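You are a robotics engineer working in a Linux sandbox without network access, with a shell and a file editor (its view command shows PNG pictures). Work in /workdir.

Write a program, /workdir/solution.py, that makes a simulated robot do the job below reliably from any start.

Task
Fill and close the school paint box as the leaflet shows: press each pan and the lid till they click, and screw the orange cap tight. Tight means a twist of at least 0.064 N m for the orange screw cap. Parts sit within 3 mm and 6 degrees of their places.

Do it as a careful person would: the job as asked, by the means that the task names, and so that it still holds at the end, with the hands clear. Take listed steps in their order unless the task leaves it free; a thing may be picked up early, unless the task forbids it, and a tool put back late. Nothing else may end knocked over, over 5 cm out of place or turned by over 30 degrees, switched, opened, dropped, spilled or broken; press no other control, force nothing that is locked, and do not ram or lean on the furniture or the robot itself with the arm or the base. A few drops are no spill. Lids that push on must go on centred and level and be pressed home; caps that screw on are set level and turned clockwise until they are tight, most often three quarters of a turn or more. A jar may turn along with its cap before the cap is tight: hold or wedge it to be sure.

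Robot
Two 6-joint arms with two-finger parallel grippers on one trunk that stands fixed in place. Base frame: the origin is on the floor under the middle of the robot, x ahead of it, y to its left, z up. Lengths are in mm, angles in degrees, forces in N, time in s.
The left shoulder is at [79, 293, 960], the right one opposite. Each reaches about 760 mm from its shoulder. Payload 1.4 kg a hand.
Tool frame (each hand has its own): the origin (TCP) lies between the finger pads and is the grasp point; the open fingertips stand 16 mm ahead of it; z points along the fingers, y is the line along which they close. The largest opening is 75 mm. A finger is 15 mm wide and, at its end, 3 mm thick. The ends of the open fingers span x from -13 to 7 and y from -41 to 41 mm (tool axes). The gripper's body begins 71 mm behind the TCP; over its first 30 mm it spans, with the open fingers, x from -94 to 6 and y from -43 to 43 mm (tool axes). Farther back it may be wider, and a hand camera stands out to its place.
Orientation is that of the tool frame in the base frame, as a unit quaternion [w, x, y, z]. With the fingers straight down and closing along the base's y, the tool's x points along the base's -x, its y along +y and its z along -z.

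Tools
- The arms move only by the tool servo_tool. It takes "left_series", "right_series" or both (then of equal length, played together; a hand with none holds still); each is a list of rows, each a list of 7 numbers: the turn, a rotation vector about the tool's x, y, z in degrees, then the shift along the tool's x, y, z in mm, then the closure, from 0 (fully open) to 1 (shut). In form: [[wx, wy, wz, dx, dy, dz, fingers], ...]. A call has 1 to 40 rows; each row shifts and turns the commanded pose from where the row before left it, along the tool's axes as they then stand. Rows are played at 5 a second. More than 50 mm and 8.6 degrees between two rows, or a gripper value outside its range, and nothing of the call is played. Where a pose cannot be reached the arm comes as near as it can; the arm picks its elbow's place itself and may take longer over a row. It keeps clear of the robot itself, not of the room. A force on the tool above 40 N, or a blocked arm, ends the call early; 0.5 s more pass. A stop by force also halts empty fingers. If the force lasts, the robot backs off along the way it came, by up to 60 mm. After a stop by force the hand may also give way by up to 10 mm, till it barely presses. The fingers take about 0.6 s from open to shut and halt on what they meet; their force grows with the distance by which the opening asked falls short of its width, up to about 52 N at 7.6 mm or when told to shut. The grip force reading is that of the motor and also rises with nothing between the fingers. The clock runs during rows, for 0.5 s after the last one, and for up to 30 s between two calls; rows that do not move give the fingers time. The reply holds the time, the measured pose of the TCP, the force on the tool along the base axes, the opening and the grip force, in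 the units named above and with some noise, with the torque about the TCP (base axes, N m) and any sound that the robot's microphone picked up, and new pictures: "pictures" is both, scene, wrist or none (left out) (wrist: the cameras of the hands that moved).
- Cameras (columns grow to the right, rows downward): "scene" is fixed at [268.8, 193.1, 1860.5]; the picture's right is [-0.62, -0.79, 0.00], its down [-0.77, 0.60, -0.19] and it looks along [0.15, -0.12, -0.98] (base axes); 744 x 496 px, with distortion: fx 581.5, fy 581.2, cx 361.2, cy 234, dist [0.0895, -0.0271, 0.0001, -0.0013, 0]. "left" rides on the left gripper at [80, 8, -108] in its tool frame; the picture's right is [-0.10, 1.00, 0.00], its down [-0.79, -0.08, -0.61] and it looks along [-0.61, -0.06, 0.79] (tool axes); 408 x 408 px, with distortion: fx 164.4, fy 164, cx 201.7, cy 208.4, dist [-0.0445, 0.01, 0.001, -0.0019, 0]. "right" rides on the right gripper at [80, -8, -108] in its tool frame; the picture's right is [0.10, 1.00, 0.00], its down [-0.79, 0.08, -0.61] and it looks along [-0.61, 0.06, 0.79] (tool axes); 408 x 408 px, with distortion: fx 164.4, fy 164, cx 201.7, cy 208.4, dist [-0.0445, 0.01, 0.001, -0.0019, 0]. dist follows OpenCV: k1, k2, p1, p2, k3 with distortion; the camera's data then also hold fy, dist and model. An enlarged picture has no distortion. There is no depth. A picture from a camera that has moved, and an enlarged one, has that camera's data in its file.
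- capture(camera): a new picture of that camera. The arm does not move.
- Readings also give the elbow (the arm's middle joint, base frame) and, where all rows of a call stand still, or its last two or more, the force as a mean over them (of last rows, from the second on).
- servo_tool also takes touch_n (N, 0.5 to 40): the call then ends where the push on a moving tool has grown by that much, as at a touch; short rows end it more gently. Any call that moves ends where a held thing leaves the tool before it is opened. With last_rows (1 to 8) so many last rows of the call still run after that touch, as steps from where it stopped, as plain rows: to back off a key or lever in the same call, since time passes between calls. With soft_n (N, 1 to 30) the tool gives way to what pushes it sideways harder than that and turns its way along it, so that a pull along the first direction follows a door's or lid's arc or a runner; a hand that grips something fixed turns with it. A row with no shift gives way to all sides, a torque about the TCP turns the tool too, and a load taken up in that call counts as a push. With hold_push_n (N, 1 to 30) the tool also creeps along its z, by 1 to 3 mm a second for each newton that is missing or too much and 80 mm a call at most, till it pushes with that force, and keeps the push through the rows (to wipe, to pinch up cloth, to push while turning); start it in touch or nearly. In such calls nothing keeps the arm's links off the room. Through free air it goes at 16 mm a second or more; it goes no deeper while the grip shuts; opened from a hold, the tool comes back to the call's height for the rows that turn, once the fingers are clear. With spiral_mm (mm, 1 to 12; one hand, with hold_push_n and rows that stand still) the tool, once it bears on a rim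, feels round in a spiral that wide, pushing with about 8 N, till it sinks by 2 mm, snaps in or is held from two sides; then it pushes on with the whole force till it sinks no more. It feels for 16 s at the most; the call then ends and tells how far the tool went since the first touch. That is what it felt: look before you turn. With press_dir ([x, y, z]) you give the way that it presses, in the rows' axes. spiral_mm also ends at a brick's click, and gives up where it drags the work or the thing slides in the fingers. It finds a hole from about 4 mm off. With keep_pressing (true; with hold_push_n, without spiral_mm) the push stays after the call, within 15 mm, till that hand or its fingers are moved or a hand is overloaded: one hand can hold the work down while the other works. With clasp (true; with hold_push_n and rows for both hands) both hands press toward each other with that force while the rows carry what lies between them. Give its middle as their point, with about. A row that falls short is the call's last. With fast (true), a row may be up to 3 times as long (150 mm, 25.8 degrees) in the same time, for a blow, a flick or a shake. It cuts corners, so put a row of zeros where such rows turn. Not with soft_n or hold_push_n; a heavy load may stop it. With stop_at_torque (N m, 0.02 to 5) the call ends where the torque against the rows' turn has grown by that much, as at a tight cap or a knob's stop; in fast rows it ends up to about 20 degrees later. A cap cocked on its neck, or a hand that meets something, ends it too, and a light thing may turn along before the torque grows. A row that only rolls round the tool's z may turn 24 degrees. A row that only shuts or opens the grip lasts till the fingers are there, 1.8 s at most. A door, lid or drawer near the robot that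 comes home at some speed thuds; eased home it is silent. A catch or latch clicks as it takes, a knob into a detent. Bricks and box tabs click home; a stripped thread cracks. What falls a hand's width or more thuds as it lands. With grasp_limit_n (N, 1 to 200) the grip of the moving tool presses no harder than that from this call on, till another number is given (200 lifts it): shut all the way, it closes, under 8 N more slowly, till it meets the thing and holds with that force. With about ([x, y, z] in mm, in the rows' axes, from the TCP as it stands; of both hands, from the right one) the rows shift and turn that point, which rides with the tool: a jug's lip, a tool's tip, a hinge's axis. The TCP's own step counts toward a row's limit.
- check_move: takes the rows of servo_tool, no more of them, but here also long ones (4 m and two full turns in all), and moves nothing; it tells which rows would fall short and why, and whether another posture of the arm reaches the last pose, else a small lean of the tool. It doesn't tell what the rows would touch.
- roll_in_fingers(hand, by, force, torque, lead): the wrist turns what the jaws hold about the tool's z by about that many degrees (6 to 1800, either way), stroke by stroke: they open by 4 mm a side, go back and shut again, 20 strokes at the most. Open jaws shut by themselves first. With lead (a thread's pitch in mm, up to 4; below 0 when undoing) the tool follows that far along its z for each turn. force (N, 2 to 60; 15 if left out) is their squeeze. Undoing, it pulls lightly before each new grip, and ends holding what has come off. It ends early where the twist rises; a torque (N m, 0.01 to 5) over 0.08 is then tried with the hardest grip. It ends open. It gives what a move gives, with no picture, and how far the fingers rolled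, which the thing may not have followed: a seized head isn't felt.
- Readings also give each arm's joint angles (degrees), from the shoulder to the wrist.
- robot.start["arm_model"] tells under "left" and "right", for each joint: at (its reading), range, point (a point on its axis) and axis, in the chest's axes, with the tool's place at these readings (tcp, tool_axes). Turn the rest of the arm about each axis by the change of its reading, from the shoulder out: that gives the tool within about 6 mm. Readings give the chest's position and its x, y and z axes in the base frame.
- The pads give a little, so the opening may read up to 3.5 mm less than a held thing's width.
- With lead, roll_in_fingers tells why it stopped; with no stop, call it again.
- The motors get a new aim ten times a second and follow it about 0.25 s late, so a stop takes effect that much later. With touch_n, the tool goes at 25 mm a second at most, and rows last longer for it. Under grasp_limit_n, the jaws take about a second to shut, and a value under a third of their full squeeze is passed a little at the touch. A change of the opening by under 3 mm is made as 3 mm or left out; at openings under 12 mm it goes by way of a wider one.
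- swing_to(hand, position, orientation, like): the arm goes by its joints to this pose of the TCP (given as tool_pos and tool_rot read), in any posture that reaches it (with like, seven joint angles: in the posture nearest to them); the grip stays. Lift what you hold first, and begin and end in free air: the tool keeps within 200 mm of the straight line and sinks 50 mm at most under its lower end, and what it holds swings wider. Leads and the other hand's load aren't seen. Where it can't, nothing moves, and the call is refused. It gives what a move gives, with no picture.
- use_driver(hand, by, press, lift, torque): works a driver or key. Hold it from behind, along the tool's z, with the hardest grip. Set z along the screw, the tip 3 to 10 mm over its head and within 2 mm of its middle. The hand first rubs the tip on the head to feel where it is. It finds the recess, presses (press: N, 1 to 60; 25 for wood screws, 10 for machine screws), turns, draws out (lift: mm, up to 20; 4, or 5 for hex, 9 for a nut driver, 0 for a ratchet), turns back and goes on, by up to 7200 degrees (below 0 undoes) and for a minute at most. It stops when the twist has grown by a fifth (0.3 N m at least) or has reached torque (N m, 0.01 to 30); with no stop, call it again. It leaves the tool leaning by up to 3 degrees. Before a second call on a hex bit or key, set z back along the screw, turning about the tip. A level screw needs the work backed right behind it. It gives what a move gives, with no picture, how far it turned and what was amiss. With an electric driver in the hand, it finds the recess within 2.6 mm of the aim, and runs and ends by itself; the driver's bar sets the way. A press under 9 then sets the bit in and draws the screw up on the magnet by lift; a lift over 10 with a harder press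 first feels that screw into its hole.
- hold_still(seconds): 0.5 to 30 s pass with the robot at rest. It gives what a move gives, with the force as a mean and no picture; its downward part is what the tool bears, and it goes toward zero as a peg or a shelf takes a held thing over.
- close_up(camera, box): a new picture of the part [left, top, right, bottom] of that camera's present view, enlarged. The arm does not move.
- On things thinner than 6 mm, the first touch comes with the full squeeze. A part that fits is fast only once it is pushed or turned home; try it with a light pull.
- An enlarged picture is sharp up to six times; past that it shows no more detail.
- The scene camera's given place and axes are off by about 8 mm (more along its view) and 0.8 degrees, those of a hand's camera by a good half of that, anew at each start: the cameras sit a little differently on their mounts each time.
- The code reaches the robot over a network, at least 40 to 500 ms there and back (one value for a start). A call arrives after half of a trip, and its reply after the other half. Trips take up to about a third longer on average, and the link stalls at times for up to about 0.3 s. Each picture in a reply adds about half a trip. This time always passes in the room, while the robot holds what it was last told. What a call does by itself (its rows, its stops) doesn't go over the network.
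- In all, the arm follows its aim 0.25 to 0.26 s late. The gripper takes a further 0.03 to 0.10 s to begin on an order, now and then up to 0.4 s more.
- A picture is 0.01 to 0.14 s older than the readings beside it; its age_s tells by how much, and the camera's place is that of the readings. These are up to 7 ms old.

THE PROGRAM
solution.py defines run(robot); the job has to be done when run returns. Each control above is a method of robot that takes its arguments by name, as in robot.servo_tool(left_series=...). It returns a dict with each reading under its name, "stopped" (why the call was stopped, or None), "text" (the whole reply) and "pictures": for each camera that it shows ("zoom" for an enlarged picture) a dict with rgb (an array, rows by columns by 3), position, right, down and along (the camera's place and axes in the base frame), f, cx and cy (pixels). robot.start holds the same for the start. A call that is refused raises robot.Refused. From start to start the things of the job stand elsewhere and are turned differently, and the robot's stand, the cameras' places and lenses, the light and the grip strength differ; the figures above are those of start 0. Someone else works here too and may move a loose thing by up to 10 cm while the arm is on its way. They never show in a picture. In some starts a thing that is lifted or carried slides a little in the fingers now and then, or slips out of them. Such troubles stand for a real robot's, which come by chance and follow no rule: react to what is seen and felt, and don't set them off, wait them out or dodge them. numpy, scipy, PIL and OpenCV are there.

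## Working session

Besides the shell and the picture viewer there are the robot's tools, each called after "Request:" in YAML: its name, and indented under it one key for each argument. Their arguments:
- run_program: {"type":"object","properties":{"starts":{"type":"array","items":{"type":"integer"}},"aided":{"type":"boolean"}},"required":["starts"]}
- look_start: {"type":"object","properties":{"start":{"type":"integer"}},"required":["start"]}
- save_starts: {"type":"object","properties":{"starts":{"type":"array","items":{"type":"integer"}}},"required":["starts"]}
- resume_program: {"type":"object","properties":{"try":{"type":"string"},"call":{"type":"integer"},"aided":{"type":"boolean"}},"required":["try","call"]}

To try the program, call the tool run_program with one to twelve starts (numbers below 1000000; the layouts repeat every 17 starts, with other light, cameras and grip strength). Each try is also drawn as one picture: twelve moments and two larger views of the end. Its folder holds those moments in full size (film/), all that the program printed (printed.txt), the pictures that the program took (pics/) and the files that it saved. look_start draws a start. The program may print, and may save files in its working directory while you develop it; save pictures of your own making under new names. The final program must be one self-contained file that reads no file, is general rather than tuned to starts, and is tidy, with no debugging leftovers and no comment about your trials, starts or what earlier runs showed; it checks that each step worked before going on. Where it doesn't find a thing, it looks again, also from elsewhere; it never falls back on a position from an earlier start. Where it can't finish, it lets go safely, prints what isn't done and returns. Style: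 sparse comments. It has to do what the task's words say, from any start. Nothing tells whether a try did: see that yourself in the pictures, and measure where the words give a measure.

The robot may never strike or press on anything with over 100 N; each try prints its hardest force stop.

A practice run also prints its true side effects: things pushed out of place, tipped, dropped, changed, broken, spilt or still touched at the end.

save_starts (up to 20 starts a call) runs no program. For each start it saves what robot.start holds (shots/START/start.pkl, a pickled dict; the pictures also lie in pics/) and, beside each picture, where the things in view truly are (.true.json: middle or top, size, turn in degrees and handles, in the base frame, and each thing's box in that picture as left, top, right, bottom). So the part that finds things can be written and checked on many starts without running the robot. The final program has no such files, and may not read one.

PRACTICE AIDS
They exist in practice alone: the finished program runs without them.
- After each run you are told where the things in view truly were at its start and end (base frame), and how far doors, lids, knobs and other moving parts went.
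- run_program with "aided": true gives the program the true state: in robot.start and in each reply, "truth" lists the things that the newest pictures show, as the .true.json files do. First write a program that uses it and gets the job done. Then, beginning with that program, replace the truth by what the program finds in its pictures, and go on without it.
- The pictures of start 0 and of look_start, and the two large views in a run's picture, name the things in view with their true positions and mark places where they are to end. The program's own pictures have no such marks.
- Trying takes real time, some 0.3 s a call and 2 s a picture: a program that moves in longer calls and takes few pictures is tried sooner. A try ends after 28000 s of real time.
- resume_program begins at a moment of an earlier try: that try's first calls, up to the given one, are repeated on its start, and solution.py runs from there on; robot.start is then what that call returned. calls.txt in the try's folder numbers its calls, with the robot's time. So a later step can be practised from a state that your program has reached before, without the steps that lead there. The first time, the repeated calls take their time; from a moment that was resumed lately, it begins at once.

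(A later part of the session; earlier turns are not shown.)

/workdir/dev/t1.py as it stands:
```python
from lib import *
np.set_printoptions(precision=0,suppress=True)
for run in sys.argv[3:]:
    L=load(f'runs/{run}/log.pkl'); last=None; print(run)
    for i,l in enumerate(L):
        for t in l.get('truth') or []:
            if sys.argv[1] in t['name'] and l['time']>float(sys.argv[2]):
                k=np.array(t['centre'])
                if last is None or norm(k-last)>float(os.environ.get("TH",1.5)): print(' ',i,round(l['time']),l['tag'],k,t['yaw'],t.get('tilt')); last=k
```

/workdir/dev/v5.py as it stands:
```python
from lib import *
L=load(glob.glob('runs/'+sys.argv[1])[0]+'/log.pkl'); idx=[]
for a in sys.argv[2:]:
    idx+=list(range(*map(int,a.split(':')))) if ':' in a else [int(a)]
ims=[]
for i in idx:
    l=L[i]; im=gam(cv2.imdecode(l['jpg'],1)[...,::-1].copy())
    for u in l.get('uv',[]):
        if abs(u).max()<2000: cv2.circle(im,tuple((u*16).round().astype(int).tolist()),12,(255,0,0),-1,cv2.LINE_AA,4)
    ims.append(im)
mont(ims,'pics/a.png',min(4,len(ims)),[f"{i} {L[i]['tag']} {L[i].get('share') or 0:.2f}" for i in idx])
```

```bash
cd /workdir && awk '$2>1014 && $2<1036' runs/027_start64/calls.txt | tr '\n' ';'; sed -n '/===== black/,/===== cap/p' runs/027_start64/trace.txt | cut -c1-130 | grep  "box \|=====\|let_go" | sed -n '6,16p'; python dev/v5.py 027_start64 259 260 272 284; cp pics/a.png pics/b.png;  python dev/v5.py 027_start66 307 308 309 317; cp pics/a.png pics/c.png; python dev/v5.py 027_start67 332 334 336 344; python - <<'E'
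import cv2,numpy as np
cv2.imwrite('/workdir/pics/a.png',np.vstack([cv2.imread(f'/workdir/pics/{k}.png') for k in 'bca']))
E
```

```text
688 1014.7 s servo_tool;689 1015.0 s close_up;690 1015.4 s close_up;691 1017.0 s servo_tool;692 1018.4 s servo_tool;693 1019.4 s servo_tool;694 1020.8 s servo_tool;695 1021.9 s servo_tool;696 1028.1 s servo_tool;697 1029.5 s servo_tool;698 1035.1 s servo_tool;[1011|258]    box r True 0.92 471 [-0.2  0.1  0.1 -0.   0.   0. ]
[1015|260]    box r True 0.92 442 [-0.1  0.3 -0.1  0.   0.   0. ]
[1018|260]   let_go 42.0 [-1.2 -0.5 14.8] [  3. -13.   6.] at [-15.2 -47.7  29.4] yaw 89 w 30.9
[1030|260] ===== water well cpu 56
[1065|266]   let_go 50.0 [-0.5  1.2  2.1] [ 8.  3. -1.] at [-127.   -19.7   22.4] yaw -75 w 33.0
[1104|273]    box r True 0.93 323 [ 1.  -0.7 -0.3  0.   0.  -0.1]
[1107|275]    box r True 0.95 187 [-0.1  0.1  0.3  0.   0.   0. ]
[1111|277]    box r True 0.93 188 [-0.7  0.7  0.   0.   0.1  0.1]
[1114|279]    box r True 0.92 189 [0.1 0.2 0.2 0.1 0.  0. ]
[1118|281]    box r True 0.93 190 [-0.3  0.1 -0.3  0.   0.   0. ]
[1125|283]    box r True 0.95 185 [ 0.1 -0.   0.1  0.1  0.   0. ]
```

View /workdir/pics/a.png

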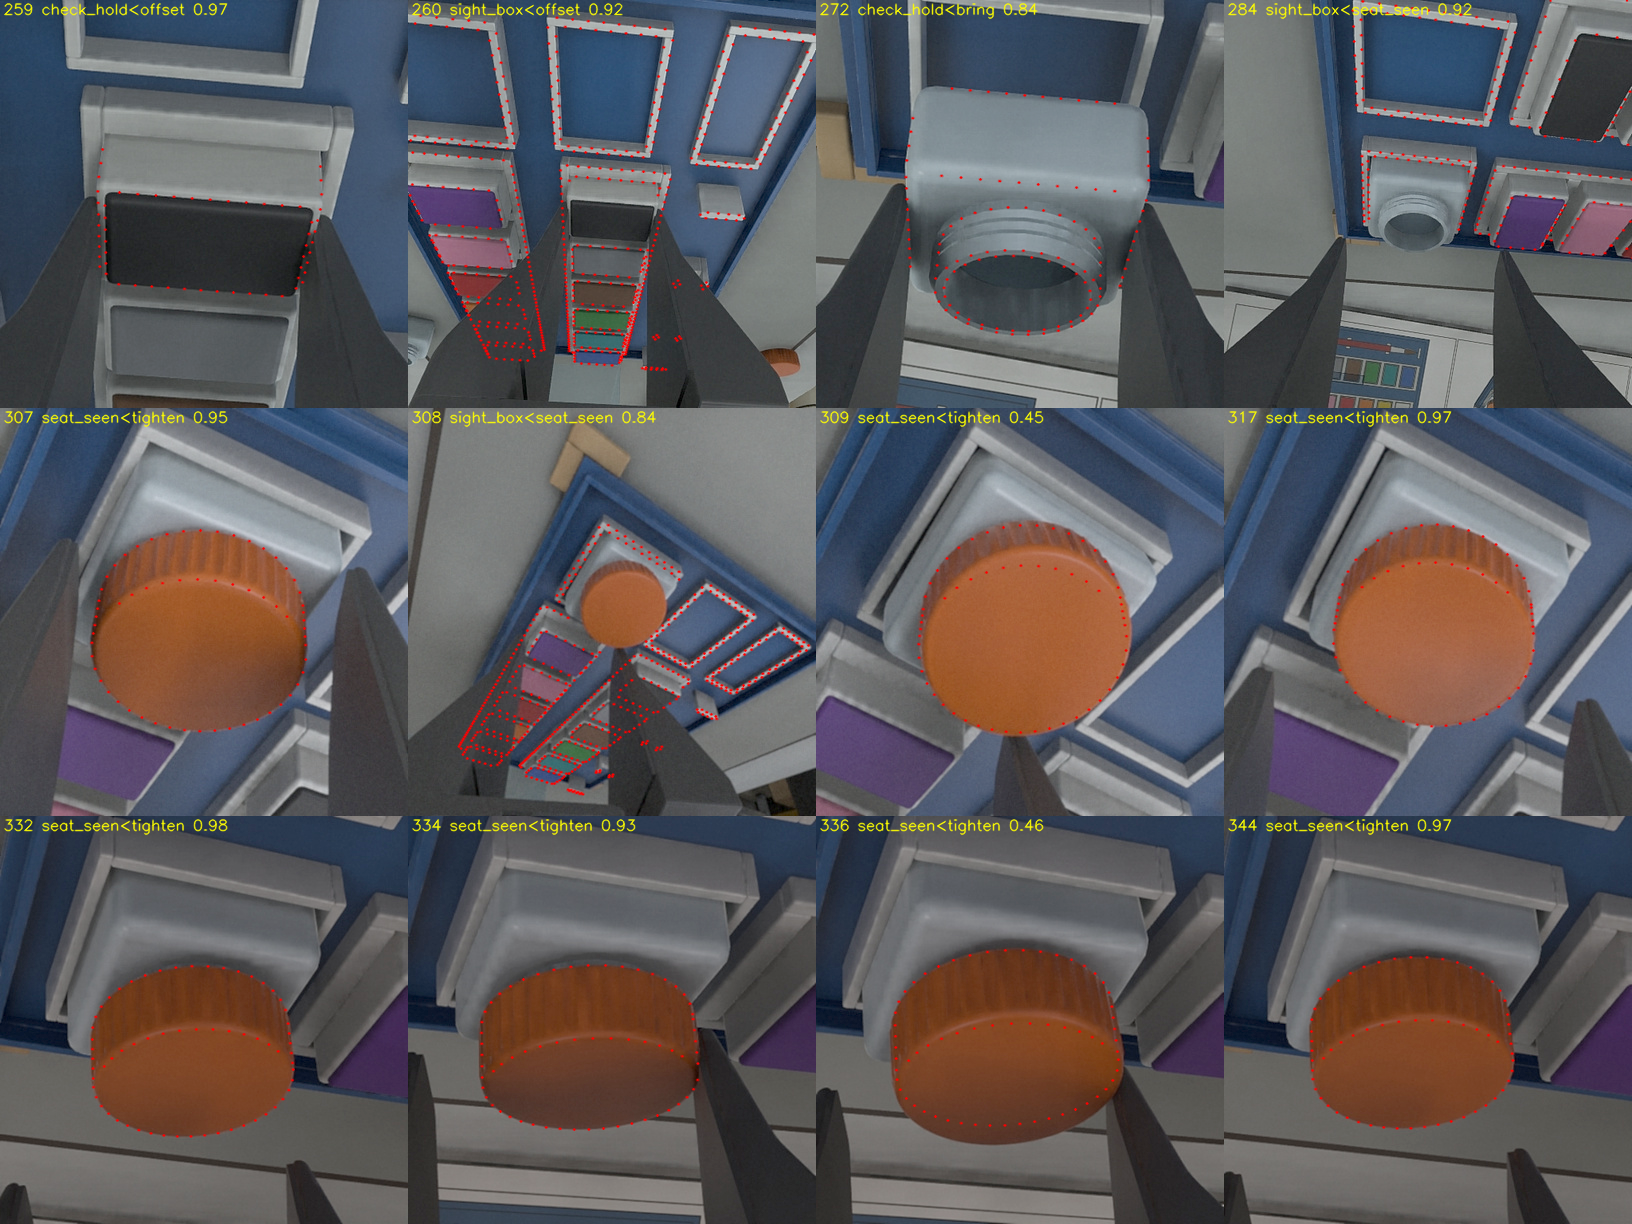

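```bash
cd /workdir && grep "^\[11[23][0-9]" runs/027_start64/trace.txt | cut -c1-130 | head -8;  awk '$2>1118 && $2<1134' runs/027_start64/calls.txt | tr '\n' ';'; echo; sed -n '/===== cap/,/===== brush/p' runs/027_start65/trace.txt | cut -c1-150 | grep -v "slid?\|   hold\|   track\|   box\|line_up" | sed -n '/inserted cap/,$p' | head -60; python dev/t1.py well 1700 027_start65 | head -20
```

```text
[1125|282]    slid? 0.76 91 [-0.  -0.  -0.1 -0.   0.3  0. ]
[1125|282]    hold offset 0.77 91 4 [-0.1  0.   0.1 -0.  -0.1 -0. ] open 33.0
[1125|283]    box r True 0.95 185 [ 0.1 -0.   0.1  0.1  0.   0. ]
[1125|283]   offset feel_in [-0.7  0.5 -1.2  0.1  0.   0.1] F [-1.1 -0.1  2. ]
[1125|283]   let_go 44.0 [-1.1 -0.1  2. ] [-1. -2.  0.] at [ 35.  -88.4  31.3] yaw 0 w 33.0
[1132|284]    box r True 0.92 213 [-2.8 -4.4  2.2 -0.9  0.2 -1.6]
[1132|285]    seat well 1 0.97 27 [ 0.2  0.2  1.3 -0.2 -0.3 -0. ]
[1132|285]  inserted water well True [0. 0. 0. 0. 0. 0.]
756 1118.2 s servo_tool;757 1118.5 s close_up;758 1119.0 s close_up;759 1122.0 s servo_tool;760 1125.2 s servo_tool;761 1125.5 s close_up;762 1125.9 s close_up;763 1127.1 s servo_tool;764 1128.5 s servo_tool;765 1129.7 s servo_tool;766 1130.8 s servo_tool;767 1132.1 s servo_tool;768 1132.4 s close_up;769 1133.1 s close_up;
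[1701|376]  inserted cap True [0. 0. 0. 0. 0. 0.]
[1701|376]  stroke right 14 45 [-2.1 -7.9 13.1]
[1706|378]    seat cap 1 0.97 50 [-0.4  0.4  1.9 -0.8  0.3  0. ]
[1723|378]   let_go 40.7 [-2.  -1.7  2.2] [ 2. -7.  4.] at [ 30.6 -83.8  38.7] yaw -22 w 30.7
[1730|380]    seat cap 1 0.87 45 [-0.1  0.4  2.1 -1.4  0.5  0. ]
[1744|380]   let_go 40.7 [-1.4 -0.1  3.2] [ 9. -3.  0.] at [ 30.1 -83.6  41.1] yaw -22 w 30.9
[1751|382]    seat cap 1 0.79 50 [-0.1  0.3  1.3 -1.2  0.6  0. ]
[1766|382]   let_go 40.7 [-1.7 -1.   3.1] [ 3. -6.  3.] at [ 30.9 -83.8  41.1] yaw -22 w 30.8
[1772|384]    seat cap 1 0.79 46 [-0.3  0.4  0.8 -1.4  0.5  0. ]
[1788|384]   let_go 40.7 [-0.7 -1.6  1.6] [ 3. -8.  4.] at [ 28.7 -83.7  38.8] yaw -22 w 30.3
[1795|386]    seat cap 1 0.78 48 [ 0.   0.1  0.2 -1.1  0.7  0. ]
[1810|386]   let_go 40.7 [-2.  -1.8  2.6] [ 5. -4.  5.] at [ 31.  -84.1  40. ] yaw -22 w 29.8
[1817|388]    seat cap 1 0.84 50 [ 0.2  0.2 -0.4 -1.4  0.4 -0. ]
[1832|388] **   !! right ['tighten', 'fit_in', 'carry_out'] ['stops so far: 3', 'stopped in row 9 (right hand): the torque grew by the amount asked; t
[1832|388]   let_go 40.7 [-3.3 -2.3  1.5] [6. 9. 5.] at [ 30.9 -87.2  39.8] yaw 13 w 30.1
[1838|390]    seat cap 1 0.19 45 [ 0.5 -0.1  0.6  0.2 -0.2  0. ]
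[1838|390] ** SETBACK cap the cap is not on its neck fit_in carry_out run
[1841|390]  look_again cap [ 39.2 -87.8  28.1]
[1856|396]    seat cap 3 0.01 146 [ 0.  -0.1  0.2 -0.  -0.  -0. ]
[1856|396]   in_box False [ 39.2 -87.8  28.1] [  0.   0. 100.]
[1867|400]   identify [ 39.2 -87.8  18. ] None
[1867|400]  scan 1 ['cap']
[1882|406]   identify [  6.1 -87.   20. ] ('cap', 0.94, array([ -1.9, -88.1,  32.5]), 11)
[1882|406] plan right at [ -1.9 -88.1  32.5] w 31.7 tilt 41 cost 2.3 g [ 0.   5.8 15. ] askew 0 margin 50
[1900|411]  taken 31.0 paint []
[1900|411]  bring insert [ 39. -88.  58.] tilt 31 up [0. 0. 1.]
[1929|423]   offset feel_in [-4.  -1.  -5.9 -0.4  1.   0.1] F [1.8 0.4 0.3]
[1934|425]   offset feel_in [ 3.   1.9 -5.8  0.  -0.7  0.1] F [0.8 0.3 3.3]
[1940|427]   offset feel_in [-3.1 -1.1 -5.9 -0.1 -0.7 -0.2] F [-2.7 -1.2  1.1]
[1946|429]   offset feel_in [ 3.   1.6 -5.9  0.4 -1.5 -0. ] F [2. 1. 4.]
[1951|431]   offset feel_in [-2.7 -1.2 -5.9  0.  -0.7 -0. ] F [0.7 0.2 2.3]
[1957|433]   offset feel_in [ 3.   1.1 -5.9  0.4 -1.8  0.1] F [ 1.7 -0.2  3. ]
[1962|435]   offset feel_in [-1.  -1.3 -5.9  0.  -1.1  0.2] F [0.9 0.7 1.7]
[1991|446]   offset feel_in [-2.8 -1.7 -6.2 -0.3  0.7  0.1] F [0.8 0.4 2. ]
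[1996|448]   offset feel_in [-1.7 -0.9 -5.9 -0.3  0.4  0.1] F [ 0.8 -0.3  1.4]
[2001|450]   offset feel_in [-0.7 -0.3 -5.8 -0.1 -0.3  0. ] F [ 0.4 -0.1  2.4]
[2007|452]   offset feel_in [ 3.   1.6 -5.8  0.4 -1.3  0. ] F [0.2 0.3 2.2]
[2012|454]   offset feel_in [-3.7 -0.9 -5.8  0.1 -0.8  0. ] F [0.4 0.9 1.8]
[2018|456]   offset feel_in [ 2.8  1.9 -5.8  0.5 -1.6  0. ] F [-2.3 -0.5  3.4]
[2024|458]   offset feel_in [-3.4 -1.  -5.8  0.1 -0.7  0. ] F [1.6 1.  1.6]
[2053|469]   offset feel_in [-4.3 -1.9 -5.8 -0.5  0.9  0. ] F [-1.8 -0.5  1.5]
[2058|471]   offset feel_in [-2.1 -2.3 -5.8 -0.4  0.2 -0. ] F [-0.2 -0.7  1.4]
[2064|473]   offset feel_in [-0.3 -1.5 -5.8 -0.3 -0.2 -0.1] F [ 0.3 -0.4  2.6]
[2069|475]   offset feel_in [-1.2 -1.7 -5.8 -0.1 -0.6 -0.1] F [-0.5  0.   2.4]
[2075|477]   offset feel_in [-1.2 -1.8 -5.7 -0.2 -0.5 -0.1] F [0.8 1.  2.6]
[2080|479]   offset feel_in [ 2.1  0.  -5.8  0.1 -1.1 -0.1] F [1.5 1.2 3.9]
[2086|481]   offset feel_in [-4.4 -2.2 -5.8 -0.3 -0.7  0.2] F [-5.2 -2.9  2.1]
[2090|482] **  inserted cap False [-41.2  -1.5   1.9  -0.5 -10.  -18.4]
[2090|482]  bring put_down [ -84.  -152.    33.9] tilt 21 up [0.  0.3 1. ]
[2097|483]   let_go 47.7 [1.7 0.9 5. ] [0. 7. 3.] at [ -84.  -148.9   39.9] yaw 30 w 31.0
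[2104|483]  look_again cap [ -80.5 -146.9    9.9]
[2113|485]   identify [ -80.5 -146.9    6. ] ('cap', 0.97, array([ -84.7, -150.8,   23.1]), 1)
[2113|485] plan right at [ -84.7 -150.8   23.1] w 31.7 tilt 31 cost 2.1 g [ 0.   5.8 15. ] askew 0 margin 56
[2132|489]  taken 30.7 paint []
[2132|489]  bring insert [ 39. -88.  58.] tilt 30 up [0. 0. 1.]
[2160|501]   offset feel_in [-2.6 -1.7 -5.8 -0.4  0.7 -0.2] F [0.8 0.9 1.1]
[2166|503]   offset feel_in [ 3.3  1.  -5.8  0.1 -0.7  0. ] F [0.8 0.7 2.9]
[2171|505]   offset feel_in [-4.3 -0.7 -5.8  0.1 -0.4  0. ] F [7.7 4.  2.1]
[2176|507]   offset feel_in [ 3.3  2.5 -5.7  0.6 -1.4  0.1] F [-1.8 -0.5  2.6]
[2182|509]   offset feel_in [-3.5  0.3 -5.8  0.3 -0.7  0.1] F [1.4 0.4 1.7]
027_start65
  375 1701 sight_box<seat_seen [614. -49. 768.] -180.0 0
  379 1730 sight_box<seat_seen [614. -47. 768.] -180.0 0
  389 1838 sight_box<seat_seen [613. -53. 778.] -162.0 5
  391 1845 sight_box<views_of [575. -50. 774.] -52.0 11
  411 1900 check_hold<take [573. -53. 794.] -52.0 10
  412 1903 check_hold<bring [614. -45. 800.] -33.0 2
  414 1908 check_hold<offset [613. -48. 781.] -33.0 1
  418 1917 check_hold<offset [614. -50. 779.] -33.0 1
  422 1929 check_hold<offset [618. -48. 776.] -33.0 0
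  424 1934 check_hold<offset [611. -51. 776.] -33.0 1
  426 1940 check_hold<offset [617. -48. 776.] -33.0 0
  428 1946 check_hold<offset [611. -50. 776.] -33.0 1
  430 1951 check_hold<offset [617. -47. 776.] -33.0 0
  432 1957 check_hold<offset [611. -50. 776.] -33.0 1
  434 1962 check_hold<offset [615. -47. 777.] -33.0 0
  436 1966 check_hold<insert [613. -47. 793.] -33.0 1
  437 1969 check_hold<offset [615. -46. 783.] -33.0 1
  439 1974 check_hold<offset [613. -48. 777.] -33.0 1
  441 1979 check_hold<offset [613. -48. 780.] -33.0 0
```

```bash
cd /workdir && tail -12 dev/p3.py | tail -8; python dev/p3.py 027_start58 cap 2>&1 | cut -c1-200 | head -30; grep -n "identify.*cap" runs/027_start58/trace.txt; tail -4 runs/027_start58/trace.txt; python dev/v5.py 027_start58 $(grep "identify.*cap" runs/027_start58/trace.txt | head -1 | sed 's/.*|\([0-9]*\)\].*/\1/' | awk '{print $1-1, $1}')
```

```text
  print('finish',np.isfinite(plan.finish).sum(1),'onward',np.isfinite(plan.onward).sum(1),len(plan.spots))
  tools=((p.pose@pose(sh.turns))[:,None]@G.tools).reshape(-1,4,4); w=np.tile(G.widths,len(sh.turns)); on=np.tile(np.minimum(plan.finish,plan.onward),len(sh.turns))
  for j,a in enumerate(b.arms):
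    m=a.room(tools)[1]; ok=(m>-12)&(tools[:,2,2]<-.4); R={}
    for k in np.where(ok)[0]:
        hp=np.r_[hand_points(w[k]),hand_points(w[k]+7)]; pts=apply(tools[k],hp); c=pts[:,2]-ter.at(pts); key=(tilt(tools[k]),round(np.arctan2(-tools[k][0,1],tools[k][1,1])/DEG))
        if key not in R or min(c.min(),m[k])>min(R[key][:2]): R[key]=(round(c.min(),1),round(m[k]),hp[c.argmin()].round().tolist(),pts[c.argmin()].round().tolist(),round(on[j,k],1),(a.room(tools[k])[0]/DEG).round())
    for k,r in sorted(R.items(),key=lambda x:-min(x[1][:2]))[:6]: print(a.hand,k,*r)
[[  0.1  -0.7   0.7 134. ]
 [  1.    0.2  -0.  -31. ]
 [ -0.1   0.7   0.7  -0.8]
 [  0.    0.    0.    1. ]] [512.8  95.1 752. ] [array([-0. , -0.1,  0. , -2.5,  1.9, -1.7]), array([-0. ,  0.1, -0.1,  1.3,  1.5, -0.9])]
finish [60 62] onward [790 790] 14
left (41, -7) -2.2 2 [5.0, -16.0, 16.0] [128.0, -46.0, -2.0] 6.8 [-22.  76.  39.  26.   3. -13.]
left (45, -19) -9.6 11 [101.0, 20.0, -99.0] [-3.0, 41.0, 10.0] 6.8 [-17.  74.  47.  18. -14.  -8.]
left (48, 4) -17.0 -2 [101.0, -7.0, -99.0] [-11.0, -48.0, 3.0] 7.0 [-26.  80.  35.  25.  23. -17.]
left (51, -31) -17.1 4 [-4.0, 23.0, 16.0] [148.0, -14.0, -7.0] 6.8 [-13.  78.  41.  18. -32.  -3.]
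left (48, -7) -18.6 22 [101.0, 20.0, -99.0] [-8.0, 8.0, 1.0] 7.0 [-22.  71.  55.   9.   5. -13.]
left (52, -19) -27.3 30 [101.0, 20.0, -99.0] [2.0, 34.0, -7.0] 7.0 [-17.  70.  60.   2. -13. -10.]
right (51, 15) -16.3 -4 [101.0, -20.0, -99.0] [-1.0, -88.0, -6.0] 7.0 [31. 82. 33. 12. -4. 22.]
right (51, 28) -16.8 -12 [-4.0, -23.0, 16.0] [147.0, -49.0, -7.0] 6.8 [26. 91. 14. 24. 17. 18.]
right (57, 28) -24.9 5 [101.0, -20.0, -99.0] [12.0, -111.0, -19.0] 7.0 [27. 80. 42. -0. 14. 20.]
right (55, 4) -36.5 -6 [101.0, -7.0, -99.0] [-9.0, -46.0, -16.0] 7.3 [ 36.  84.  30.  12. -24.  24.]
right (58, 15) -37.3 25 [101.0, -20.0, -99.0] [-9.0, -84.0, -27.0] 7.4 [ 32.  73.  57. -10.  -7.  22.]
right (65, 42) -37.7 5 [101.0, -20.0, -99.0] [22.0, -132.0, -38.0] 7.1 [23. 83. 43. -8. 32. 20.]
32:[237|63]   identify [125.  -26.2   5. ] ('cap', 0.69, array([134. , -31. ,  -0.8]), 42)
[1485|371]    box r True 0.88 217 [-0.  -0.1  0.7  0.1 -0.   0. ]
[1485|372]    seat well 1 0.98 27 [ 0.3  0.1  1.3 -0.1 -0.   0. ]
[1485|372]  inserted water well True [0. 0. 0. 0. 0. 0.]
[1485|372] ===== cap cpu 98
```

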